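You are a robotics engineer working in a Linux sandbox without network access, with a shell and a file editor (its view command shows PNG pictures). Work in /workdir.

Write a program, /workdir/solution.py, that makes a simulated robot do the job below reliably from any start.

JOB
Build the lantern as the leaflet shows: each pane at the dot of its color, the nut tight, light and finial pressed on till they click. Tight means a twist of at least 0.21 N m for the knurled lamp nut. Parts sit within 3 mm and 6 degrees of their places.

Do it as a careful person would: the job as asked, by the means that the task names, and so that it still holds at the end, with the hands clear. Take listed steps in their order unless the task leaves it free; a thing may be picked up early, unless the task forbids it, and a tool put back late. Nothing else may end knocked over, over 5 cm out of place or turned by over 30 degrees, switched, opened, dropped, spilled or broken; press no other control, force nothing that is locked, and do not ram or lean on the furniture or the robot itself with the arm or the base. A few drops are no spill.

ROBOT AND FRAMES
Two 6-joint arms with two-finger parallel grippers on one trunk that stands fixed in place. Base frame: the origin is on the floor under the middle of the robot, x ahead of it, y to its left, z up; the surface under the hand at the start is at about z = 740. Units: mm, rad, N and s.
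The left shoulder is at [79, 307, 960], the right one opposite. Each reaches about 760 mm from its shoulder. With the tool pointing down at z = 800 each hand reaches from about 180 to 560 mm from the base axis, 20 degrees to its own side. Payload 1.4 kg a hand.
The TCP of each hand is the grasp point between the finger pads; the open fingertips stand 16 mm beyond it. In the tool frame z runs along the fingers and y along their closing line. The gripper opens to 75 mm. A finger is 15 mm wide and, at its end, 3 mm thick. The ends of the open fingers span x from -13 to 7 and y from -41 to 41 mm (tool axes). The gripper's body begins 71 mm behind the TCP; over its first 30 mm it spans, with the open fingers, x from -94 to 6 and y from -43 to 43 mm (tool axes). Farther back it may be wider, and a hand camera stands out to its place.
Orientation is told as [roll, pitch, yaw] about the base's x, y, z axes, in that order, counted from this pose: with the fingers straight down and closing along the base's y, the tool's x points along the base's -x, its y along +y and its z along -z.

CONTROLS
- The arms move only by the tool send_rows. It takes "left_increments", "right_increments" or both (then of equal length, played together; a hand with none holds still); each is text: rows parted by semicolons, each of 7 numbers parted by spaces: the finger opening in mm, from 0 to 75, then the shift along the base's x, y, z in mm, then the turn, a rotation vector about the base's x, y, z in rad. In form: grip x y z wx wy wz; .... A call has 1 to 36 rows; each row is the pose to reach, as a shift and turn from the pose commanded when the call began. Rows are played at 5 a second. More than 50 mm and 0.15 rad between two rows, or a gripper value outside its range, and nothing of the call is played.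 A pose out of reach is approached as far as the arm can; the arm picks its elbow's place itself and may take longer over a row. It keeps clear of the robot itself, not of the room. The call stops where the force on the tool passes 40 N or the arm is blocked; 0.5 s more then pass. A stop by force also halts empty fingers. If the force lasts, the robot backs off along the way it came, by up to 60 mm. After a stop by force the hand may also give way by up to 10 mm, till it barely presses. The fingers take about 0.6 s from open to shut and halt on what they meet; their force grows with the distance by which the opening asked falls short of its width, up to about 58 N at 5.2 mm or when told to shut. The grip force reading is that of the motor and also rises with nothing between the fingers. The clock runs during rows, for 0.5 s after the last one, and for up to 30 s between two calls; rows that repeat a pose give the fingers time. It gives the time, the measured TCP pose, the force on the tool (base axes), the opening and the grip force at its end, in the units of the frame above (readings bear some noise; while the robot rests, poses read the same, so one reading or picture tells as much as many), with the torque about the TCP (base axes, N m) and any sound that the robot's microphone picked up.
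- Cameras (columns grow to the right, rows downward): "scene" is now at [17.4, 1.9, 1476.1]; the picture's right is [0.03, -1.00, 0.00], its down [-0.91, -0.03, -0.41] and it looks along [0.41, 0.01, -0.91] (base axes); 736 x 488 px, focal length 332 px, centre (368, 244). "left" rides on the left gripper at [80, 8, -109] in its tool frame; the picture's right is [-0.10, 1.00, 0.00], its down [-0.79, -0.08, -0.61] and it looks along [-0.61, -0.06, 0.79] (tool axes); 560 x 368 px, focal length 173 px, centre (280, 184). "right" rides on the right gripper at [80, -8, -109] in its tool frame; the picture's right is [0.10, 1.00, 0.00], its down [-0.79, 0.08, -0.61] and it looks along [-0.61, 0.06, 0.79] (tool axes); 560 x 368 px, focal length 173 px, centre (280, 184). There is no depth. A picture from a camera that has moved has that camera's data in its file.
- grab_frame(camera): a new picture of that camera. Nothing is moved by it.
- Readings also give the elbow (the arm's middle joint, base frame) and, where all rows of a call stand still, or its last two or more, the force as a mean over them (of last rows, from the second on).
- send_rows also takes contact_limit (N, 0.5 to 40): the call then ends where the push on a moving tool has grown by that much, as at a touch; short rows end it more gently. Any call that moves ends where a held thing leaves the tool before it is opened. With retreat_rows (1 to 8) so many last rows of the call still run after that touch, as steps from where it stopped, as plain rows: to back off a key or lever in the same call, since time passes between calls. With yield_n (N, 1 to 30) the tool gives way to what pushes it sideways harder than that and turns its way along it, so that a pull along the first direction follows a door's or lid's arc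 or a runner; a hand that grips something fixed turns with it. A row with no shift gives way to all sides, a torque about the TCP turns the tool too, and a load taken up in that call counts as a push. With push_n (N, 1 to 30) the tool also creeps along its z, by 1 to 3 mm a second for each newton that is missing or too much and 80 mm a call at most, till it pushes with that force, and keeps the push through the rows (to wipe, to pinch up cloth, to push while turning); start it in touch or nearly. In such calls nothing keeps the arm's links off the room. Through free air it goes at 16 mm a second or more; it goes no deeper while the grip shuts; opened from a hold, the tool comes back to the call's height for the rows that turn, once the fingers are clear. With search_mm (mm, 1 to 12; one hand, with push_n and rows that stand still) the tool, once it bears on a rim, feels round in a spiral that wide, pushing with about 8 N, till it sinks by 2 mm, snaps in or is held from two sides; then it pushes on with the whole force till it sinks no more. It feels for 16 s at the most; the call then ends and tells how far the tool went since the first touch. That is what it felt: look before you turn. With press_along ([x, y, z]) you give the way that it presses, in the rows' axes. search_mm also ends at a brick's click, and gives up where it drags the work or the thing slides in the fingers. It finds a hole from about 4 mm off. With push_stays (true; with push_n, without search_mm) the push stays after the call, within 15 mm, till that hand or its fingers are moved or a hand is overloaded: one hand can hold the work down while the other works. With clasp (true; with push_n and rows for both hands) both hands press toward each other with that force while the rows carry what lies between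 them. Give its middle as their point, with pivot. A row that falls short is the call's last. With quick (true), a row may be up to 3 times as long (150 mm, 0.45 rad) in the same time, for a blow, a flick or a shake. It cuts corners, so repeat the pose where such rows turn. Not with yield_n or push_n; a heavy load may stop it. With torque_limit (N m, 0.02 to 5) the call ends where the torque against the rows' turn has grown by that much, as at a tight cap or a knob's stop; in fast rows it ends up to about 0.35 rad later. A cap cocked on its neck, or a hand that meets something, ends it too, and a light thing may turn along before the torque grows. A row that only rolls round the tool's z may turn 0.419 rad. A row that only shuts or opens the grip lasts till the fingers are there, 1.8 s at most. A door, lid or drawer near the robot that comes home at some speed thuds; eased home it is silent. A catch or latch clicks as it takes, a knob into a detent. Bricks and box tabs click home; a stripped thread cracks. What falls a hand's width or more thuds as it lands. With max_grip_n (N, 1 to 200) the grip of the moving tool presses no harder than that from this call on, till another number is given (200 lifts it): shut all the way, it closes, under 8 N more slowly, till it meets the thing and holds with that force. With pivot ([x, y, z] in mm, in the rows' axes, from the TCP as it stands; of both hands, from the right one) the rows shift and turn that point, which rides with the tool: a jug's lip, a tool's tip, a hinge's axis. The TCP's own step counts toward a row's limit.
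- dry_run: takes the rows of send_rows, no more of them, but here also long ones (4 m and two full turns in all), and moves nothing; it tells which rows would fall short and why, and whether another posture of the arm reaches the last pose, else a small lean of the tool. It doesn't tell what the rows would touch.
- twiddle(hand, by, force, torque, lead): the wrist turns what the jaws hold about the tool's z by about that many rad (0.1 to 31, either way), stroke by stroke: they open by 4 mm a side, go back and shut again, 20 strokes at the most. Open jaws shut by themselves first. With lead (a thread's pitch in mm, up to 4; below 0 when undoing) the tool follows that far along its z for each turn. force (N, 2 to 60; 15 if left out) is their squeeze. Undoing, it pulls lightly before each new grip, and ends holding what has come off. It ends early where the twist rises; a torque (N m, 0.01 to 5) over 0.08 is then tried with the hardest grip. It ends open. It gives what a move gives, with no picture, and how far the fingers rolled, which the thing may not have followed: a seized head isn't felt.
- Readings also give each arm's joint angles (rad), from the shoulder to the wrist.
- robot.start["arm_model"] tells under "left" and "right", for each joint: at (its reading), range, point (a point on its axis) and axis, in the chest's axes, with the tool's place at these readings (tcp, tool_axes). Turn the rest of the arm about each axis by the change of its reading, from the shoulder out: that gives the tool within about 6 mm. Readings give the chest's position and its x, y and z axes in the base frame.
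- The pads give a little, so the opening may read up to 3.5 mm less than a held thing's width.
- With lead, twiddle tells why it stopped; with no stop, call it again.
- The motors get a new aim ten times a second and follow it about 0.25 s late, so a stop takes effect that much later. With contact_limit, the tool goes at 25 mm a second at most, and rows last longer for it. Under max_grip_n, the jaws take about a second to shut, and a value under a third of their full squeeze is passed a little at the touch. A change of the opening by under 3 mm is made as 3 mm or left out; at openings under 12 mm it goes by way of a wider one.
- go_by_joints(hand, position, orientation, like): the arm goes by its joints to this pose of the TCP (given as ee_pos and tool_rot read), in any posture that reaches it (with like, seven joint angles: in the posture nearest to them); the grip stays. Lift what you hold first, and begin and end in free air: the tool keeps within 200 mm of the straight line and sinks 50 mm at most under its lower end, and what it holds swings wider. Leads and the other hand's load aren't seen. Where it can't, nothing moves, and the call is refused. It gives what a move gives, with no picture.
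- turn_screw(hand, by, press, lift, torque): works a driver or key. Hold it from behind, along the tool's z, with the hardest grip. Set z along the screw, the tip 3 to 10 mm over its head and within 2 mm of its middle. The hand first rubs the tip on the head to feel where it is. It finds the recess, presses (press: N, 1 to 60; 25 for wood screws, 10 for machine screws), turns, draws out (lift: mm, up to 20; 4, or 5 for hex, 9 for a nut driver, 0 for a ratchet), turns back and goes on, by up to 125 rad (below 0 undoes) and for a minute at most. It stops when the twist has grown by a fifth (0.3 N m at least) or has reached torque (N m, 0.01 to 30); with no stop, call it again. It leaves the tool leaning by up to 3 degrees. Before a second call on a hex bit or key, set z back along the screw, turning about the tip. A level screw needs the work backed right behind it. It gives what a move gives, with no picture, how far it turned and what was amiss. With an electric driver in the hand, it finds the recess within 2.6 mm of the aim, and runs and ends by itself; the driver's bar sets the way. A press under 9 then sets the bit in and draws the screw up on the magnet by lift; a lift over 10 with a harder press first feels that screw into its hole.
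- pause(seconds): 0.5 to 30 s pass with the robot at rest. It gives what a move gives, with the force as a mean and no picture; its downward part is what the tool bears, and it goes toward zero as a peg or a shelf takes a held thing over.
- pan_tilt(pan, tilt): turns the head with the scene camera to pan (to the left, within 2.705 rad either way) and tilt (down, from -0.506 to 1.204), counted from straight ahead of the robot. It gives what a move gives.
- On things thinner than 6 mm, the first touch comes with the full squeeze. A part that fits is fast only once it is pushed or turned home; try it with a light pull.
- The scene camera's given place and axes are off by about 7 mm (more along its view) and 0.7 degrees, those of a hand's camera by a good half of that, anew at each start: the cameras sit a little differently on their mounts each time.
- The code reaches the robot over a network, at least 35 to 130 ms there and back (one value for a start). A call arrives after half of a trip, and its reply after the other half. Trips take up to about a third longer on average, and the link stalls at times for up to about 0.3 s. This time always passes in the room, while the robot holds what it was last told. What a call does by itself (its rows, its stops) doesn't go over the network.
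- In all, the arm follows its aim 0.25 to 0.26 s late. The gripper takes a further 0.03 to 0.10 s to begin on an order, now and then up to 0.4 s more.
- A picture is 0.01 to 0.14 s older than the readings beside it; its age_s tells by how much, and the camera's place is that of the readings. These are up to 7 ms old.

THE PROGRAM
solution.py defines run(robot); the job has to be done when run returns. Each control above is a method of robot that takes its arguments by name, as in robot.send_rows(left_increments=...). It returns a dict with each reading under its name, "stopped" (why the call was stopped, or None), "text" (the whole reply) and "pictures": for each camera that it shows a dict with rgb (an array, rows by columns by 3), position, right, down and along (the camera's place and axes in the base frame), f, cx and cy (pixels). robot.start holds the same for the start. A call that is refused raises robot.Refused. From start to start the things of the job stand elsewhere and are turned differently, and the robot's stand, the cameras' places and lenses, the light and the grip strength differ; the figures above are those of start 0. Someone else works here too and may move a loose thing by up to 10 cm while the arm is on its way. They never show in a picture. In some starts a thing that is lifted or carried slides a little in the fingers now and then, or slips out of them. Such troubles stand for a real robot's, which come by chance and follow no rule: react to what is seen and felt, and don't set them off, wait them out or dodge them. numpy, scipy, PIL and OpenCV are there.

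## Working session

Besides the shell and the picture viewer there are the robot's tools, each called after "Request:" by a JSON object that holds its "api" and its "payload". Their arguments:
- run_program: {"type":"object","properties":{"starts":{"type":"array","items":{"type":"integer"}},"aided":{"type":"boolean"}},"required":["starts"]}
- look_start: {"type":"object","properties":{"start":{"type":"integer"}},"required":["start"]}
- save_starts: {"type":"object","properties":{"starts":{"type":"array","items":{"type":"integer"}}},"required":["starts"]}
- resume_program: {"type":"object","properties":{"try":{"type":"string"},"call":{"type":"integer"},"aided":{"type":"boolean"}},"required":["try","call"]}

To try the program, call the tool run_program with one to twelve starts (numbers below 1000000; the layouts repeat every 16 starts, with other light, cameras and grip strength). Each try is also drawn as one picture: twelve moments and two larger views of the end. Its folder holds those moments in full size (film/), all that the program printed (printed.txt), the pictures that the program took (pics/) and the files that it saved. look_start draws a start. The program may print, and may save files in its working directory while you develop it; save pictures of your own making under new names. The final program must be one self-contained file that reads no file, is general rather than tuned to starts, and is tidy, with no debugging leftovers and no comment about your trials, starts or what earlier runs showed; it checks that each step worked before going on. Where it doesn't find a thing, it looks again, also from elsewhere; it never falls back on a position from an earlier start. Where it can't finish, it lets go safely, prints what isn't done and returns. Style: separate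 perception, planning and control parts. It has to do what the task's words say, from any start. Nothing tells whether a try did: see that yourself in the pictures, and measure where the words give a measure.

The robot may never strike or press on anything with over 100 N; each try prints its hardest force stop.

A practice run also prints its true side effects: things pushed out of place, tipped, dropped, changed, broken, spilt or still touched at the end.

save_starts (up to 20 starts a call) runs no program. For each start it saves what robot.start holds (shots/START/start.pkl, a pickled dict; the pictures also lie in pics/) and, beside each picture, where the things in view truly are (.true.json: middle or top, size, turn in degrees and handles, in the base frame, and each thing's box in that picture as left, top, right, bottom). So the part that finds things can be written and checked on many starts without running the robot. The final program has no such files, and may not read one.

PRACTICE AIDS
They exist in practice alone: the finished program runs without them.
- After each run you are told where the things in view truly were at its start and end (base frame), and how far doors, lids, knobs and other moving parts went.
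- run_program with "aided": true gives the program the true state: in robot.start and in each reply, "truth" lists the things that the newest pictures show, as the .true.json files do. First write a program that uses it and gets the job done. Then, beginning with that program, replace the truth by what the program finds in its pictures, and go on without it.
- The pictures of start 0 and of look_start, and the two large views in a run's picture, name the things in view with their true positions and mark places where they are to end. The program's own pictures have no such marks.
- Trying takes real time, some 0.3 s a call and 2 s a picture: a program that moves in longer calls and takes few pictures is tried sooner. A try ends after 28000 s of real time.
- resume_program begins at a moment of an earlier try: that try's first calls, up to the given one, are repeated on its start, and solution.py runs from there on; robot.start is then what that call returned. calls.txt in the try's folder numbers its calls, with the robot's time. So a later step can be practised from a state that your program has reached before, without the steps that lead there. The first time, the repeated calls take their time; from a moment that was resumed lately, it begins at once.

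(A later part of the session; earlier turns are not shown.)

```bash
cd /workdir; cat dev/p6_plan.py
```

```text
# =============================================================================
# Planning, part 1: what is where, and free paths.
# =============================================================================

SPOTS = table_grid(20, (160, -560), (690, 500))


class World:
    """Everything the arms have to keep clear of."""

    FAR = 40.0
    BETWEEN_ARMS = 32.0
    NOBODY = np.zeros((0, 3)), np.zeros(0)

    def __init__(self, arms):
        self.arms = arms
        self.things = [Thing("stand", np.eye(4))]
        self.places = []
        self.bare = np.zeros(len(SPOTS), bool)

    def standing(self, ignore=()):
        """The things that are not in a hand."""
        held = [arm.load for arm in self.arms]
        return [thing for thing in self.things if thing not in held and thing not in ignore]

    def of_kind(self, kind):
        return [thing for thing in self.things if thing.kind == kind]

    def group(self, thing):
        """The fixture that the thing is or stands in, and all that stands in it."""
        fixture = thing.carrier or thing
        return [fixture] + [other for other in self.standing() if other.carrier is fixture]

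    def is_free(self, place):
        return not any(thing.place is place for thing in self.things)

    def is_filled(self, place):
        return any(thing.place is place and thing.seated and thing.dot == place.dot for thing in self.things)

    def other(self, arm):
        return next(candidate for candidate in self.arms if candidate is not arm)

    def clearance(self, points, ignore=()):
        return np.min([thing.shape.clearance(apply(inverse(thing.pose), points)) for thing in self.standing(ignore)], axis=0)

    def room(self, arm, angles, gap, load=None, ignore=(), others=None):
        """The least clearance of the arm at each set of joint angles.

        others are balls (centres, radii) that take the place of the other arm as it stands.
        """
        centres, radii = arm_balls(arm, angles, gap, load)
        gaps = np.minimum(centres[..., 2] - TABLE - radii, self.FAR)
        low, high = (centres - radii[:, None]).min(axis=(0, 1)), (centres + radii[:, None]).max(axis=(0, 1))
        for thing in self.standing(ignore):
            corners = apply(thing.pose, thing.shape.corners)
            if np.any(corners.min(axis=0) > high + self.FAR) or np.any(corners.max(axis=0) < low - self.FAR):
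                continue
            local = apply(inverse(thing.pose), centres)
            beyond = np.maximum(thing.shape.bounds[0] - local, local - thing.shape.bounds[1])
            boxed = np.linalg.norm(np.maximum(beyond, 0), axis=-1)
            near = boxed - radii < gaps
            if near.any():
                distance = np.maximum(thing.shape.clearance(local[near]), np.where(boxed > 0, boxed, -1e6)[near])
                gaps[near] = np.minimum(gaps[near], distance - np.broadcast_to(radii, near.shape)[near])
        room = np.minimum(gaps.min(axis=1), arm.model.linkage.body_clearance(angles) - 1)
        if others is None:
            other = self.other(arm)
            others = arm_balls(other, other.angles, other.gap, other.carried)
        points = others[0].reshape(-1, 3)
        sizes = np.broadcast_to(others[1] + self.BETWEEN_ARMS, others[0].shape[:-1]).ravel()
        near = np.all((points + sizes[:, None] > low - self.FAR) & (points - sizes[:, None] < high + self.FAR), axis=1)
        if near.any():
            room = np.minimum(room, [(cdist(pose, points[near]) - sizes[near] - radii[:, None]).min() for pose in centres])
        return room


def move_all(group, motion):
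    for thing in group:
        thing.pose = motion @ thing.pose


def arm_balls(arm, angles, gap, load=None):
    """Centres (poses x balls x 3) and radii of balls that fill the arm; load is (shape, pose in the tool)."""
    tool, joints = arm.model.chain(np.atleast_2d(angles))
    balls = Hand.balls(round(gap))
    if load:
        balls = np.vstack([balls, np.c_[apply(load[1], load[0].balls[:, :3]), load[0].balls[:, 3]]])
    hand = balls[:, :3] @ tool[:, :3, :3].transpose(0, 2, 1) + tool[:, None, :3, 3]
    root, shoulder, elbow, wrist, centre, _ = np.moveaxis(joints, 1, 0)
    outward = unit(np.cross(centre - wrist, np.cross(UP, shoulder - root)))
    forearm = [elbow + share * (wrist - elbow) for share in (0.0, 0.25, 0.5, 0.75, 1.0)]
    motor = [centre, (wrist + centre) / 2 + 45 * outward, centre + 50 * outward, centre + 78 * outward]
    return np.concatenate([hand, np.stack(forearm + motor, axis=1)], axis=1), np.r_[balls[:, 3], [50] * 5, 45, [40] * 3]


def column(pose, rise, spacing=15.0):
    """The pose and copies of it straight above, up to rise."""
    return np.array([shifted(pose, UP * z) for z in np.linspace(0, rise, math.ceil(rise / spacing) + 1)])


def plan_route(world, arm, goal, gap, others=None, wanted=18.0):
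    """Finely sampled legs of joint angles from where the arm is to the tool pose goal, or None.

    Away from its ends the route also keeps above small things that may have been moved unseen.
    """
    rng = np.random.default_rng(0)
    root = arm.model.linkage.root
    near = [via for end in (arm.pose, goal)
            for via in (*column(end, 210, 35)[1:], *(end @ frame(-UP * back) for back in (40, 90)))]
    far = [tool_pose(root + heading(turn) * rng.uniform(180, 480) + UP * rng.uniform(0, 170),
                     turn + rng.uniform(-1, 1), rng.uniform(0, 1.1)) for turn in arm.side * rng.uniform(-1.3, 1.1, 60)]
    nodes, margin = arm.model.joints(np.array([arm.pose, goal] + near + far))
    if margin[1] < 0:
        return None
    nodes[0], margin[:2] = arm.angles, 1.0
    tolls = np.where(np.arange(len(nodes)) < 2 + len(near), 45.0, 130.0)[margin > 0.08]
    nodes = nodes[margin > 0.08]

    def free(angles):
        centres, radii = arm_balls(arm, angles, gap, arm.carried)
        return np.c_[world.room(arm, angles, gap, arm.carried, others=others), (centres[..., 2] - radii).min(axis=1) - TABLE]

    room = free(nodes)
    if room[1, 0] < 2:
        return None
    keep = (room[:, 0] > np.minimum(wanted, room[:2, 0].min() - 1)) | (np.arange(len(nodes)) < 2)
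    nodes, room, tolls = nodes[keep], room[keep], tolls[keep]
    marks = np.c_[arm.model.tool(nodes)[:, :3, 3], 200 * nodes]
    cost, legs = cdist(marks, marks) + tolls + tolls[:, None], {}
    for _ in range(400):
        distance, previous = dijkstra(cost, indices=1, return_predecessors=True)
        if not np.isfinite(distance[0]):
            break
        stops = [0]
        while stops[-1] != 1:
            stops.append(previous[stops[-1]])
        for a, b in zip(stops, stops[1:]):
            if (a, b) not in legs:
                leg = np.linspace(nodes[a], nodes[b], math.ceil(length(marks[a] - marks[b]) / 22) + 5)
                off = cdist(arm.model.tool(leg)[:, :2, 3], marks[:2, :2])
                needed = (room[:2] - 2 + np.maximum(off - 3, 0)[..., None] * (0.2, 0.5)).min(axis=1)
                if np.any(free(leg) < np.minimum(needed, (wanted, 70))):
                    cost[a, b] = cost[b, a] = np.inf
                    break
                legs[a, b] = leg
        else:
            return [legs[pair] for pair in zip(stops, stops[1:])]
    return None


def plan_routes(world, goals, gaps):
    """Routes for one or both arms, in an order in which they could go one after the other; or None."""
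    for order in itertools.permutations(goals):
        routes, others = {}, None
        for arm in order:
            routes[arm] = plan_route(world, arm, goals[arm], gaps[arm], others)
            if routes[arm] is None:
                break
            others = arm_balls(arm, routes[arm][-1][-1], gaps[arm], arm.carried)
        else:
            return routes
    return None


def distances_between(first, second):
    """The clearance between two arms, for each pose of the one and each of the other; both are given as balls."""
    sizes = first[1][:, None] + second[1] + World.BETWEEN_ARMS
    return np.array([[(cdist(a, b) - sizes).min() for b in second[0]] for a in first[0]])


def least_delay(first, second):
    """By how many rows the second of two arms has to wait; each is given as the balls along its track."""
    gaps = distances_between(first, second)
    needed = min(15.0, gaps[-1].min(), gaps[:, 0].min())
    rows = np.arange(sum(gaps.shape))[:, None]
    for delay in range(len(gaps)):
        if gaps[np.clip(rows + (-2, -1, 0, 1), 0, len(gaps) - 1), np.clip(rows - delay, 0, gaps.shape[1] - 1)].min() >= needed:
            return delay
    return len(gaps)


# =============================================================================
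# Planning, part 2: grips, moves and viewpoints.
# =============================================================================

Grip = collections.namedtuple("Grip", "pose width cost")
Move = collections.namedtuple("Move", "cost arm thing grip tool place spin aim")
Strokes = collections.namedtuple("Strokes", "arm grip low high door")
NO_MOVE = Move(np.inf, *[None] * 7)
HOVER = 45.0


def opening(grip):
    return min(grip.width + 22, Hand.OPEN)


def grip_at(kind, yaw, tilt, shift=(0, 0, 0), skew=0.0):
    """The pose of the tool in the part's axes."""
    handling = HANDLING[kind]
    return frame(UP * handling.height + shift, (skew, 0, 0)) @ tool_pose((0, 0, 0), yaw, tilt) \
        @ frame((0, 0, handling.beyond - Hand.LEVELS[0]))


@functools.lru_cache
def grips_of(kind, rough=False):
    handling = HANDLING[kind]
    return [Grip(grip_at(kind, way.yaw * DEG, tilt * DEG, way.shift, way.skew * DEG), way.width or handling.width,
                 way.cost + abs(abs(tilt) - 90 if rough else tilt - handling.tilt) / 40)
            for way in (ROUGH_WAYS if rough else WAYS).get(kind, [Way()])
            for tilt in ([*range(-140, -30, 10), *range(40, 150, 10)] if rough else range(-120, 125, 5))]


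def posture_cost(angles, margin):
    """Postures near a limit, with a twisted wrist, or far out or across are the less accurate ones."""
    cost = 4 * np.maximum(0, 0.35 - margin) + 0.15 * (angles[..., 4:] ** 2).sum(axis=-1)
    cost += np.maximum(0, angles[..., 1] - 0.6) + np.maximum(0, np.abs(angles[..., 0]) - 0.9)
    return np.where(margin > 0.08, cost, np.inf)


class Reach:
    """The ways for one arm to have a part at one pose, and to go straight up from there, in each of some grips."""

    def __init__(self, world, arm, thing, pose, rise, grips=None):
        self.world, self.arm, self.thing, self.pose, self.rise = world, arm, thing, pose, rise
        self.grips = grips or grips_of(thing.kind)
        turns = HANDLING[thing.kind].turns
        spins = np.array([upright((0, 0, 0), k * 2 * math.pi / turns) for k in range(turns)])
        self.tools = pose @ spins @ np.array([grip.pose for grip in self.grips])[:, None]
        angles, margin = arm.model.joints(np.stack([self.tools, frame(UP * rise) @ self.tools]))
        slant = np.abs(self.tools[..., 2, 1])
        self.costs = posture_cost(angles[0], margin.min(axis=0)) + np.where(slant < 0.2, 20 * slant, np.inf)
        self.bounds = self.costs.min(axis=1)
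        self.known = {}

    def best(self, index):
        """Cost and tool pose of the best way that is free in this grip."""
        if index not in self.known:
            self.known[index] = np.inf, None
            for turn in np.argsort(self.costs[index]):
                cost, tool = self.costs[index, turn], self.tools[index, turn]
                if cost >= min(self.known[index][0], 12):
                    break
                path = self.arm.model.joints(column(shifted(tool, UP * 4), self.rise - 4))[0]
                room = np.min([self.world.room(self.arm, path, gap, ignore=[self.thing], others=World.NOBODY)
                               for gap in (self.grips[index].width, opening(self.grips[index]))], axis=0)
                cost += 0.1 * max(0, 14 - room[1:].min()) + 0.3 * max(0, 4 - room[0]) + 3 * self.hidden(tool)
                if room[0] > 2.5 and room[1:].min() > 3.5 and cost < self.known[index][0]:
                    self.known[index] = cost, tool
        return self.known[index]

    def hidden(self, tool):
        """The share of the part that things apart from its own fixture would hide from the hand's camera."""
        points, eye = apply(self.pose, self.thing.shape.inner), apply(tool, self.arm.model.mount()[:3, 3])
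        others = [thing for thing in self.world.standing([self.thing]) if not thing.place and thing.kind not in RACKS]
        return np.mean([hidden_by(others, points, eye + UP * height) for height in (9, HOVER)])


def lift_for(thing):
    return max(HOVER, thing.place.entry + 20 if thing.place else 0)


def reaches(world, thing, pose, rise, grips=None):
    return [Reach(world, arm, thing, pose, rise, grips) for arm in world.arms]


def cheapest_move(picks, puts, place, limit=np.inf):
    """The best way, if it costs less than limit, to take a part as in one of the picks and set it down as in the puts."""
    puts = {put.arm: put for put in puts}
    costs = np.array([grip.cost for grip in picks[0].grips])
    bounds = np.array([costs + pick.bounds + puts[pick.arm].bounds for pick in picks])
    best = NO_MOVE._replace(cost=limit)
    for which, index in zip(*np.unravel_index(np.argsort(bounds, axis=None), bounds.shape)):
        if bounds[which, index] >= best.cost:
            break
        pick = picks[which]
        grip, (cost, tool) = pick.grips[index], puts[pick.arm].best(index)
        cost += grip.cost
        if cost + pick.bounds[index] < best.cost and cost + pick.best(index)[0] < best.cost:
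            best = Move(cost + pick.best(index)[0], pick.arm, pick.thing, grip, pick.best(index)[1],
                        place, inverse(place.pose) @ tool @ inverse(grip.pose), place)
    return best if best.arm else NO_MOVE


def table_places(world, thing, near, count=4):
    """Places on bare table for the part, in the ways it can rest there."""
    size = thing.shape.radius
    about = cdist(SPOTS, SPOTS) < size + 35
    free = (about & world.bare).sum(axis=1) >= 0.85 * about.sum(axis=1).max()
    free &= world.clearance(SPOTS + UP * 5, [thing]) > size + 45
    costs, places = np.where(free, np.linalg.norm((SPOTS - near)[:, :2], axis=1), np.inf), []
    rest, period = LOOKS[thing.kind][1][0]
    while len(places) < count * max(1, period // 45) and np.isfinite(costs.min()):
        spot = SPOTS[costs.argmin()]
        costs[np.linalg.norm(SPOTS - spot, axis=1) < 90] = np.inf
        for yaw in np.arange(max(1, period // 45)) * 45 * DEG:
            pose = upright((0, 0, 0), yaw) @ rest
            places.append(Place(thing.kind, shifted(pose, spot - apply(pose, thing.shape.middle) * (1, 1, 0))))
    return places


def plan_move(world, things, places, spare):
    """The next move toward filling the places, the hardest one first.

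    Where no arm can both take a part and set it in, it first goes to one of the spare places or onto the table.
    """
    picks = {thing: reaches(world, thing, thing.pose, lift_for(thing)) for thing in things}
    options = []
    for place in places:
        fitting = [thing for thing in things if thing.dot == place.dot]
        puts = reaches(world, fitting[0], place.pose, place.entry + 25)
        options.append((cheapest_move([pick for thing in fitting for pick in picks[thing]], puts, place), place, puts, fitting))
    best, place, puts, fitting = max(options, key=lambda option: option[0].cost)
    for thing in fitting:
        for on_table, rough, worth in ((False, False, 3.0), (True, False, 6.0), (True, True, 30.0)):
            if best.cost > worth:
                stages = table_places(world, thing, (thing.middle + place.pose[:3, 3]) / 2) if on_table else spare
                takes = reaches(world, thing, thing.pose, lift_for(thing), grips_of(thing.kind, True)) if rough else picks[thing]
                best = staged_move(world, takes, [stage for stage in stages if stage is not place], puts, place, best)
    return best


def staged_move(world, picks, stages, puts, place, best):
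    """The first of two moves that bring a part to its place by way of one of the stages, if they beat the best so far."""
    thing = picks[0].thing
    grips = [grip for index, grip in enumerate(picks[0].grips) if stages and any(
        grip.cost + pick.bounds[index] < best.cost and pick.best(index)[1] is not None for pick in picks)]
    if grips:
        picks = reaches(world, thing, thing.pose, lift_for(thing), grips)
        for stage in stages:
            first = cheapest_move(picks, reaches(world, thing, stage.pose, stage.entry + 25, grips), stage, best.cost - 1.5)
            if first.arm:
                onward = reaches(world, thing, stage.pose, max(HOVER, stage.entry + 20))
                cost = first.cost + 1.5 + cheapest_move(onward, puts, place, best.cost - first.cost - 1.5).cost
                best = first._replace(cost=cost, aim=place) if cost < best.cost else best
    return best


def plan_press(world, thing):
    """The most upright grip in which a hand can press on a part that stands in its place."""
    grips = [grip._replace(cost=4 * math.acos(-grip.pose[2, 2])) for grip in grips_of(thing.kind)]
    ways = reaches(world, thing, thing.pose, HOVER, grips)
    return cheapest_move(ways, ways, thing.place)


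def plan_strokes(world, nut):
    """How the nut can be turned farthest in one go, or None."""
    headings, best = np.arange(-180, 181, 5) * DEG, (0.0, None)
    for arm, tilt in itertools.product(world.arms, range(15, 50, 5)):
        grip = grip_at("nut", 0.0, tilt * DEG, UP)
        tools = np.array([upright(nut.pose[:3, 3], a) @ grip for a in headings])
        angles, margin = arm.model.joints(tools)
        free, above = margin > 0.1, arm.model.joints(frame(UP * HOVER) @ tools)[1]
        if free.any():
            free[free] = world.room(arm, angles[free], 48, ignore=[nut], others=World.NOBODY) > 1.5
        ends = np.flatnonzero(np.diff(np.r_[0, free, 0])).reshape(-1, 2)
        for low, high in zip(headings[ends[:, 0]], headings[ends[:, 1] - 1]):
            spare = max(0.0, high - low - 205 * DEG) / 2
            merit = high - low - 2 * spare - abs(tilt - 20) * DEG
            doors = np.where((headings >= low) & (headings <= high), above, -1)
            if merit > best[0] and doors.max() > 0.08:
                best = merit, Strokes(arm, grip, low + spare, high - spare, headings[doors.argmax()])
    return best[1]


def viewpoints(world, arm, points, ray_cost, distances, downs, others=None):
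    """Tool poses from which the hand's camera has the points in view, best first.

    ray_cost rates a direction of the line of sight; downs are the depressions (degrees) to try.
    """
    target, mount = points.mean(axis=0), arm.model.mount()
    line = target - (arm.pose @ mount)[:3, 3]
    rays, tools, costs, ray_of = [unit(line)], [arm.pose], [max(length(line), min(distances)) / 100 - 0.5], [0]
    for turn, down in itertools.product(np.arange(-140, 141, 20) * DEG, np.array(downs) * DEG):
        rays.append(heading(turn) * math.cos(down) - UP * math.sin(down))
        for aside, above in itertools.product((-0.7, -0.35, 0.0, 0.35, 0.7), (0.15, 0.45)):
            tool = tool_pose((0, 0, 0), turn + aside, 53 * DEG - down + above)
            for distance in distances:
                tools.append(shifted(tool, target - rays[-1] * distance - tool[:3, :3] @ mount[:3, 3]))
                costs.append(distance / 100 + 0.3 * abs(aside))
                ray_of.append(len(rays) - 1)
    angles, margin = arm.model.joints(np.array(tools))
    usable = np.flatnonzero((margin > 0.08) & (np.array(costs) < max(distances) / 100 + 0.25))
    rated = {ray: ray_cost(rays[ray]) for ray in {ray_of[k] for k in usable}}
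    costs = np.array(costs) + 4 * np.maximum(0, 0.25 - margin) + 0.2 * np.abs(angles - arm.angles).max(axis=1)
    for k in sorted(usable, key=lambda k: costs[k] + rated[ray_of[k]]):
        if np.isfinite(rated[ray_of[k]]) and in_view(arm, tools[k], points) \
                and world.room(arm, angles[k], arm.gap, arm.carried, others=others)[0] > 20:
            yield tools[k]


def in_view(arm, tool, points):
    """Whether the points are in the hand camera's picture, and clear of its own fingers."""
    local = apply(inverse(tool @ arm.model.mount()), points)
    return np.all(np.abs(local[:, :2]) < local[:, 2:] * (1.3, 0.85)) and not np.any(
        Hand.shape(arm.side, round(arm.gap)).hides(apply(inverse(tool), points), arm.model.mount()[:3, 3], 3.0))


def watch_spots(world, arm, tool, place):
    """Where the other hand's camera best sees what the worker's own cannot: how far off the held part's tip is."""
    entering = shifted(tool, UP * (place.entry + 4))
    held = Thing(arm.load.kind, entering @ arm.in_tool)
    hand = Hand.shape(arm.side, round(arm.gap))
    things = world.standing() + [Thing("hand", entering @ frame((x, 0, 3)), hand) for x in (-4, 4)]
    tip = apply(held.pose, place.tip)
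    depth = unit(tip - (entering @ arm.model.mount())[:3, 3])

    def ray_cost(ray):
        points, tangents = visible_edges([held], things, tip - ray * 170)
        weights = 1 / (1 + (np.linalg.norm(points - tip, axis=1) / 30) ** 2)
        gain = weights @ (unit(np.cross(ray, tangents)) @ depth) ** 2
        return -1.2 * math.log(gain) + abs(ray[2] + 0.45) if gain > 1.5 else np.inf

    swept = arm_balls(arm, arm.model.joints(column(tool, max(place.entry + 25, HOVER), 40))[0], arm.gap + 20, arm.carried)
    points = tip + np.array(list(itertools.product((-12, 12), (-12, 12), (-35, 15))))
    return viewpoints(world, world.other(arm), points, ray_cost, (150, 190, 240, 300), (15, 28, 40, 55), swept)


def look_spots(world, arm, point):
    """Where the hand's camera has a close and free view down on a point."""
    def ray_cost(ray):
        return np.inf if hidden_by(world.standing(), point[None], point - ray * 250)[0] else abs(ray[2] + 0.85)

    points = point + np.array(list(itertools.product((-30, 30), (-30, 30), (0,))))
    return viewpoints(world, arm, points, ray_cost, (200, 260, 330), (40, 55, 70), World.NOBODY)


def calibration_spots(arm, base):
    """Poses in quite different postures, from which the hand's camera sees the base."""
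    centre = base.pose[:3, 3]
    radial = azimuth(centre - arm.model.linkage.root)
    for back, up, aside, tilt in ((60, 236, 0, 25), (40, 226, -50, 25), (40, 226, 50, 25), (0, 226, 0, 45), (130, 216, 0, 5),
                                  (100, 166, -40, 30), (90, 136, -60, 15), (90, 136, 0, 45), (90, 136, 60, 15),
                                  (100, 166, 40, 30)):
        tools = np.array([tool_pose(centre - heading(radial + aside * DEG / 2) * (back + more) + UP * up,
                                    radial + aside * DEG, tilt * DEG) for more in range(0, 140, 20)])
        yield tools[arm.model.joints(tools)[1] > 0.08]


def rest_pose(arm):
    return tool_pose((230, 400 * arm.side, 1030), 20 * DEG * arm.side, 25 * DEG)
```

```bash
cd /workdir; cat dev/p7_control.py dev/p4_parts.py
```

```text
# =============================================================================
# Control, part 1: the link to the robot, and the arms.
# =============================================================================

class Trouble(Exception):
    """A step did not go as planned."""


class Link:
    """Passes calls to the robot and keeps its latest readings."""

    MOST_ROWS = 36

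    def __init__(self, robot):
        self.robot, self.readings = robot, robot.start
        self.clicks = 0

    def call(self, control, **arguments):
        try:
            self.readings = getattr(self.robot, control)(**arguments)
        except self.robot.Refused as refusal:
            raise Trouble(f"{control} was refused: {refusal}") from refusal
        self.clicks += any(line.startswith("heard") and ("snap" in line or "click" in line)
                           for line in self.readings["text"].splitlines())
        return self.readings

    def picture(self, camera):
        return View(self.robot.grab_frame(camera=camera)["pictures"][camera])

    def play(self, tracks, **options):
        """Play each arm's rows of grip and joint angles, as steps from its present pose; tells whether a limit ended it."""
        count, widest = max(map(len, tracks.values())), 0.149 * (3 if options.get("quick") else 1)
        tracks = {arm: track[np.minimum(np.arange(count), len(track) - 1)] for arm, track in tracks.items()}
        poses = {arm: np.concatenate([[arm.read_pose], arm.model.linkage.chain(track[:, 1:])[0]])
                 for arm, track in tracks.items()}
        done = 0
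        while done < count:
            steps = {arm: increments(poses[arm][done:done + self.MOST_ROWS + 1], widest) for arm in tracks}
            taken, texts = min(map(len, steps.values())), {}
            for arm, track in tracks.items():
                rows = np.c_[track[done:done + taken, 0], steps[arm][:taken]]
                texts[arm.name + "_increments"] = ";".join(" ".join(f"{value:.4f}" for value in row) for row in rows)
                arm.grip = rows[-1, 0]
            reply = self.call("send_rows", **texts, **options)
            done += taken
            for arm in tracks:
                if arm.load and not arm.holds:
                    raise Trouble(f"the {arm.load.kind} has left the {arm.name} hand")
            if reply["stopped"] and options.keys() & {"contact_limit", "torque_limit", "search_mm"}:
                return True
            if reply["stopped"]:
                raise Trouble(f"an arm was held up: {reply['stopped']}")
            if "out of reach" in reply["text"] and "push_n" not in options and any(
                    length((arm.read_pose - poses[arm][done])[:3, 3]) > 15 for arm in tracks):
                raise Trouble("an arm fell short of its aim")
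        return False


def increments(poses, widest):
    """Steps from the first pose to the others, for as long as their turns differ by less than widest."""
    steps = [np.zeros(6)]
    for pose in poses[1:]:
        step = difference(pose, poses[0])
        if length(step[3:] - steps[-1][3:]) > math.pi:
            step[3:] -= 2 * math.pi * unit(step[3:])
        if len(steps) > 1 and length(step[3:] - steps[-1][3:]) > widest:
            break
        steps.append(step)
    return np.array(steps[1:])


class Arm:
    """One arm. Poses are true ones as far as they are known; joint angles are as the motors read them."""

    LEAD = np.array([10, 14, 14, 26, 16, 16]) * 1e-3

    def __init__(self, link, name):
        self.link, self.name, self.side = link, name, SIDES[name]
        self.model = Calibration(self.side, link.readings["chest position"])
        self.grip = min(self.gap, Hand.OPEN)
        self.load, self.in_tool, self.width = None, None, 0.0
        self.drift = np.eye(4)
        self.told_mount = inverse(self.read_pose) @ View(link.readings["pictures"][name]).told

    def reading(self, key):
        return self.link.readings[f"{self.name}_{key}"]

    @property
    def read_pose(self):
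        return frame(self.reading("ee_pos"), Rotation.from_euler("xyz", self.reading("tool_rot")).as_matrix() @ TOOL_DOWN)

    @property
    def angles(self):
        return self.model.linkage.joints(self.read_pose)[0]

    @property
    def pose(self):
        return self.model.tool(self.angles)

    @property
    def gap(self):
        return float(self.reading("finger_gap"))

    @property
    def holds(self):
        return self.gap > self.width - min(6.0, 0.7 * self.width)

    @property
    def carried(self):
        return (self.load.shape, self.in_tool) if self.load else None

    @property
    def load_pose(self):
        """The held part's pose, put right by the drift that the latest pictures showed."""
        return self.drift @ self.pose @ self.in_tool

    def picture(self):
        view = self.link.picture(self.name)
        view.angles = self.model.linkage.joints(view.told @ inverse(self.told_mount))[0]
        view.tool = self.model.tool(view.angles)
        view.pose = view.tool @ self.model.mount()
        view.blockers = [(Hand.shape(self.side, round(self.gap)), inverse(self.model.mount()), 1.5)]
        return view

    def track(self, rows, grip=None):
        return np.c_[np.full(len(rows), np.clip(self.grip if grip is None else grip, 0, Hand.OPEN)), rows]

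    def send(self, rows, grip=None, **options):
        return self.link.play({self: self.track(rows, grip)}, **options)

    def still(self, count):
        return np.tile(self.angles, (count, 1))

    def paced(self, path, speed):
        """Rows that follow a finely sampled path of joint angles at speed (mm/s), easing in and out."""
        poses = self.model.linkage.chain(path)[0]
        steps = np.array([difference(b, a) for a, b in zip(poses, poses[1:])])
        turns = np.maximum(np.linalg.norm(steps[:, 3:], axis=1), np.abs(np.diff(path, axis=0)).max(axis=1))
        progress = np.r_[0, np.cumsum(np.maximum(np.linalg.norm(steps[:, :3], axis=1) * 5 / speed, turns / 0.135) + 1e-9)]
        pace = np.ones(math.ceil(progress[-1]))
        if len(pace) > 2:
            pace = np.r_[0.4, pace[1:], 0.6, 0.25]
        marks = np.cumsum(pace) / pace.sum() * progress[-1]
        return np.column_stack([np.interp(marks, progress, joint) for joint in path.T])

    def rows(self, legs, speed, land=False):
        """Rows along the legs. To land is to end from above, each joint always from the same side,
        so that its friction repeats and the next step can make up for it."""
        there = legs[-1][-1]
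        way, ending = np.zeros(6), [0.0]
        if land:
            way = self.model.joints(shifted(self.model.tool(there), UP * 8))[0] - there
            way, ending = np.copysign(np.maximum(np.abs(way), self.LEAD), way + 1e-3), [1, 1, 0.6, 0.25, 0, 0, 0]
        legs = legs[:-1] + [legs[-1] + np.linspace(0, 1, len(legs[-1]))[:, None] * way]
        return np.vstack([self.paced(leg, speed) for leg in legs] + [there + np.outer(ending, way)])

    def line_to(self, target):
        path, margin = self.model.joints(straight_line(self.pose, target))
        if margin[1:].min() < min(0.0, margin[0]):
            raise Trouble(f"the {self.name} arm cannot go straight there")
        return [path]

    def open(self, gap):
        self.load = None
        self.send(self.still(2), gap)

    def rise(self, height, speed=90.0, **options):
        """Go straight up, as far as the arm reaches; tells whether a limit ended it."""
        path, margin = self.model.joints(column(self.pose, height, 5))
        path = np.vstack([path[:1], path[:np.argmin(np.r_[margin, -1] > min(0.02, margin[0] - 0.005))]])
        return self.send(self.rows([path], speed), **options)

    def lower(self, depth):
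        """Go slowly straight down by depth, or till something is in the way; tells whether something was."""
        return depth > 0 and self.send(self.paced(self.line_to(shifted(self.pose, -UP * depth))[0], 25), contact_limit=10)

    def come_down(self, target, speed=100.0):
        self.send(self.rows(self.line_to(target), speed, land=True))

    def settle(self, target, point, tolerance, tries=6):
        """Come down again and again till a point of the tool is that near its place, seen from above."""
        for attempt in range(tries):
            self.come_down(nudged(self.pose, difference(target, self.pose) * (1.0 if attempt < 2 else 0.6)))
            miss = apply(self.pose, point) - apply(target, point)
            note('   settle', miss)
            if length(miss[:2]) < tolerance * (1 + attempt / tries) and abs(miss[2]) < 1.5:
                break

    def pushing(self, force):
        """Options with which the tool creeps truly downward till it pushes with that force."""
        here, below = self.model.linkage.chain(self.model.joints(np.array([self.pose, shifted(self.pose, -UP)]))[0])[0]
        return {"push_n": force, "press_along": unit((below - here)[:3, 3]).round(4).tolist()}

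    def press(self, forces, clicks):
        """Push down with each force in turn for as long as the tool sinks, till the link has heard more than so many clicks."""
        for force in forces:
            for _ in range(4):
                if self.link.clicks > clicks:
                    return
                before = self.pose[2, 3]
                self.send(self.still(6), **self.pushing(force))
                note('   press', force, self.pose[2, 3] - before, brief(self))
                if before - self.pose[2, 3] < 3:
                    break


# =============================================================================
# The kit. A part's origin is on its axis, on the face it rests on; the base's is on its top.
# =============================================================================

TABLE = 740.0
BASE_TOP = TABLE + 24
NUT_SEAT, THREAD_START, THREAD_TOP, ROD_TIP = 128.0, 133.5, 139.0, 167.5
PITCH = 1.0
POST_RING, DOT_RING = 68.0, 72.0
POST_HEIGHT, TENON, PIN = 96.0, 16.0, 8.5
PANE_WIDTH, PANE_HEIGHT = 57.0, 95.0


def rectangle(half_x, half_y):
    return np.array([(half_x, half_y), (-half_x, half_y), (-half_x, -half_y), (half_x, -half_y)])


def ring_shape(profile, bore, spacing=3.0):
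    shape = Shape().lathe(profile, spacing)
    return shape.circle((0, 0, 0), bore, spacing).circle((0, 0, profile[-1][1]), bore, spacing)


def base_shape():
    shape = Shape().prism(regular_polygon(95, 6, 30 * DEG), -22, 0, 6)
    for k in range(6):
        corner = (30 + 60 * k) * DEG
        shape.loop(at_height(regular_polygon(8.25, 3, corner + math.pi, heading(corner) * POST_RING), 0))
        shape.circle(heading(60 * k * DEG) * DOT_RING, 6.4)
    shape.lathe([(4.7, 0), (4.7, THREAD_TOP - 1)], 5, rims=False)
    return shape.lathe([(2.8, THREAD_TOP - 1), (2.8, ROD_TIP)], 2.5, rims=False).circle((0, 0, ROD_TIP), 2.8)


def post_shape():
    """A hexagonal bar with a groove in every other face (one faces x), a pin and a tenon."""
    shape = Shape()
    half = np.array([(5.05, 2.65), (9.53, 2.65), (9.53, 5.5)])
    thirds = [rotation(UP * k * 120 * DEG)[:2, :2] for k in range(3)]
    wing = np.vstack([half, (half * (1, -1))[::-1] @ thirds[1].T])
    outline = np.vstack([wing @ third.T for third in thirds])
    for third in thirds:
        shape.prism(wing @ third.T, 0, POST_HEIGHT)
    shape.prism(outline[[0, 5, 6, 11, 12, 17]], 0, POST_HEIGHT)
    shape.loop(at_height(outline, 0), 1.7).loop(at_height(outline, POST_HEIGHT), 1.7)
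    for k, corner in enumerate(outline):
        if k % 6 not in (0, 5):
            shape.line((*corner, 0), (*corner, POST_HEIGHT), 7)
    shape.lathe([(3, POST_HEIGHT), (3, POST_HEIGHT + 2.5), (1, POST_HEIGHT + PIN)], 1.7, rims=False)
    shape.prism(regular_polygon(8.4, 3, math.pi), 3 - TENON, 0, 1.7)
    tip = at_height(regular_polygon(6.0, 3, math.pi), -TENON)
    return shape.loop(tip, 1.7).solid(np.vstack([tip, at_height(regular_polygon(8.4, 3, math.pi), 3 - TENON)]))


def roof_shape():
    shape = Shape().prism(regular_polygon(88, 6), 0, 7.5, 6).lathe([(22, 7.5), (22, 22)])
    for centre in regular_polygon(POST_RING, 6):
        shape.circle((*centre, 0), 3.8).circle((*centre, 7.5), 3.8)
    return shape.circle((0, 0, 0), 5.2).circle((0, 0, 22), 5.2)


def finial_shape():
    shape = Shape().lathe([(8, 0), (8, 9), (5, 12.3), (9, 17.8), (9, 22.4), (1.8, 30.3)], 1.5, rims=False)
    return shape.circle((0, 0, 0), 8, 1.5).circle((0, 0, 9), 8, 1.5).circle((0, 0, 0), 3.0, 1.5)


def leaflet_shape():
    """A card that leans back on its prop; its face looks toward -x."""
    face = np.array([(0, -210, 0), (0, 210, 0), (150, 210, 257), (150, -210, 257)], float)
    return Shape().solid(np.vstack([face, face[:2] + (160, 0, 0)]))


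SHAPES = {
    "base": base_shape(),
    "light": ring_shape([(24.7, 0), (24.7, 15), (13.8, 15), (13.8, 21.7)], 5.1),
    "tube": ring_shape([(19, 0), (19, 60)], 15.5),
    "post": post_shape(),
    "pane": Shape().prism(rectangle(PANE_WIDTH / 2, 2), 0, PANE_HEIGHT, 3),
    "roof": roof_shape(),
    "cap": ring_shape([(20, 0), (20, 5), (15.1, 9.8)], 5.1),
    "nut": ring_shape([(13.9, 0), (13.9, 10.8)], 5.1, 2.0),
    "bead": ring_shape([(9.3, 0), (12, 2.8), (12, 14.8), (9.2, 18)], 3.1, 2.0),
    "finial": finial_shape(),
    "post rack": Shape().prism(rectangle(69, 44), 0, 24, 5),
    "pane rack": Shape().prism(rectangle(39.6, 104.6), 0, 24, 5),
    "leaflet": leaflet_shape(),
    "stand": Shape().box((-200, -420, 600), (154, 420, 860)),
    "unseen": Shape().box((160, -800, TABLE), (900, 800, BASE_TOP + ROD_TIP)),
}

# What stands in the racks, how deep, and where.
RACKS = {
    "post rack": ("post", TENON + 1, [upright((x, y, 23.3), 120 * DEG) for x in (-48, 0, 48) for y in (-24, 24)]),
    "pane rack": ("pane", 18.0, [upright((0, y, 6)) for y in np.linspace(-85, 85, 6)]),
}


def lying(height, lift=0.0):
    """A part on its side, its own z along x and its own x downward."""
    return frame((0, 0, height), (0, math.pi / 2 - lift, 0))


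# For each kind its colour, and the ways it rests on the table: a pose, and the turn after which that looks the same.
LOOKS = {
    "base": ("warm", [(frame(UP * (BASE_TOP - TABLE)), 60)]),
    "roof": ("warm", [(np.eye(4), 60)]),
    "post rack": ("warm", [(np.eye(4), 360)]),
    "pane rack": ("vivid", [(np.eye(4), 180)]),
    "light": ("pale", [(np.eye(4), 0)]),
    "tube": ("pale", [(np.eye(4), 0), (lying(19), 180)]),
    "cap": ("warm", [(np.eye(4), 0)]),
    "nut": ("warm", [(np.eye(4), 0)]),
    "bead": ("teal", [(np.eye(4), 0), (lying(12), 180)]),
    "finial": ("warm", [(lying(8, 3 * DEG), 360), (np.eye(4), 0)]),
    "post": ("warm", [(lying(9.5), 360), (lying(9.5) @ upright((0, 0, 0), math.pi), 360)]),
    "pane": ("vivid", [(lying(2) @ upright((0, 0, 0), math.pi / 2), 180)]),
}

# How a part is held: width and height of the grip, how far the fingertips reach beyond it, the tilt of the
# tool that suits it best, the squeeze (N), the number of turns about its axis that map it on itself,
# and whether it has to be pressed on till it clicks.
Handling = collections.namedtuple("Handling", "width height beyond tilt squeeze turns clicks")
HANDLING = {
    "light": Handling(49.0, 16.0, 6.0, 55, 58, 24, True),
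    "tube": Handling(38.0, 50.0, 6.0, 60, 15, 24, False),
    "post": Handling(19.0, 68.0, 6.0, 35, 58, 3, False),
    "pane": Handling(4.0, 76.0, 6.0, 35, 58, 2, False),
    "roof": Handling(44.0, 17.5, 6.0, 30, 58, 6, False),
    "cap": Handling(40.0, 8.8, 6.0, 20, 58, 24, False),
    "nut": Handling(27.5, 11.0, 6.0, 20, 58, 24, False),
    "bead": Handling(24.0, 12.5, 6.0, 20, 58, 24, False),
    "finial": Handling(18.0, 19.0, 4.5, 55, 58, 24, True),
}

# The grips that differ by more than their tilt: heading about the part's axis (degrees), shift, width, cost and skew.
Way = collections.namedtuple("Way", "yaw shift width cost skew", defaults=(0, (0, 0, 0), None, 0.0, 0))
WAYS = {"light": [Way(shift=(-2.5, 0, 0))],
        "post": [Way(30), Way(90), Way(0, width=22, cost=3), Way(60, width=22, cost=3)],
        "pane": [Way(), Way(shift=(10, 0, 5), cost=0.3), Way(shift=(17, 0, 9), cost=0.9)],
        "roof": [Way(0), Way(20), Way(40)]}

# Grips that only serve to bring a lying part out of a corner.
ROUGH_WAYS = {"finial": [Way(shift=(0, 0, -14), width=16)] + [Way(skew=skew, cost=1) for skew in (-35, -18, 18, 35)]
              + [Way(shift=(0, 0, -4), width=30, cost=2, skew=90)],
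              "post": [Way(yaw, (0, 0, z), skew=skew) for yaw in (30, 90) for z in (-55, 15) for skew in (-20, 0, 20)],
              "bead": [Way(skew=-25), Way(skew=25), Way(shift=(0, 0, -3.5), width=18, skew=90)],
              "tube": [Way(shift=(0, 0, -40)), Way(shift=(0, 0, -20), width=60, skew=90)]}


class Thing:
    """A part or a fixture, where it is believed to be, and the place in a fixture that it fills."""

    def __init__(self, kind, pose, shape=None):
        self.kind, self.pose = kind, pose
        self.shape = shape or SHAPES[kind]
        self.place, self.seated, self.presses = None, False, 0
        self.dot = None
        self.sure, self.hints = True, []

    @property
    def middle(self):
        return apply(self.pose, self.shape.middle)

    @property
    def carrier(self):
        return self.place.carrier if self.place else None


# Where the way into a place narrows: the height above the seat, and how well the part has to be centred there.
Gate = collections.namedtuple("Gate", "height tolerance")


class Place:
    """Where a part can go: a pose in a fixture or on the table, and the gates above it, highest first.

    Below the height safe the part is guided all the way, and only has to be pushed or let go.
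    """

    def __init__(self, kind, local, gates=(), carrier=None, dot=None):
        self.kind, self.local, self.gates, self.carrier, self.dot = kind, local, gates, carrier, dot
        self.entry = gates[0].height if gates else 0.0
        self.safe = min(gates[-1].height - 3, 43.0 if kind == "light" else 25.0) if gates else 0.0
        self.tip = -UP * TENON * (kind == "post")

    @property
    def pose(self):
        return self.carrier.pose @ self.local if self.carrier else self.local

    def hitches(self, lowest, highest):
        """The shifts from the seat at which a part may come to rest: on its way down, or askew on the last gate."""
        aside = np.arange(-2, 2.1, 0.25) * self.gates[0].tolerance
        return np.vstack([np.outer(np.arange(lowest - 1, highest, 0.5), UP),
                          [(x, y, self.gates[-1].height) for x in aside for y in aside if aside[-1] > 4] or UP * 0])


def as_delivered(kind):
    """A thing of this kind, with what stands in it."""
    group = [Thing(kind, np.eye(4))]
    content, depth, poses = RACKS.get(kind, (None, 0.0, []))
    for pose in poses:
        group.append(Thing(content, pose))
        group[-1].place = Place(content, pose, [Gate(depth, 0.7)], group[0])
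    return group


def leaflet_steps(base):
    """The steps of the leaflet; each is a list of places, to be filled in any order."""
    def on_rod(kind, height, *gates, yaw=0.0):
        return [Place(kind, upright(UP * height, yaw), [Gate(top - height, play) for top, play in gates], base)]

    sides = np.arange(6) * 60 * DEG
    posts = [Place("post", upright(heading(a) * POST_RING, a), [Gate(TENON, 0.7)], base) for a in sides + 30 * DEG]
    panes = [Place("pane", upright(heading(a) * POST_RING * math.cos(30 * DEG), a + 90 * DEG),
                   [Gate(POST_HEIGHT, 0.7)], base, dot) for dot, a in enumerate(sides)]
    over_thread = (ROD_TIP, 1.5), (THREAD_TOP, 0.8)
    return [on_rod("light", 0.0, *over_thread), on_rod("tube", 16.0, (ROD_TIP, 6.0), (22.0, 0.9)), posts, panes,
            on_rod("roof", POST_HEIGHT, *over_thread, (POST_HEIGHT + PIN, 1.2), yaw=30 * DEG),
            on_rod("cap", 118.0, *over_thread), on_rod("nut", THREAD_START, *over_thread),
            on_rod("bead", THREAD_TOP, (ROD_TIP, 0.5)), on_rod("finial", 157.0, (ROD_TIP, 0.5))]
```

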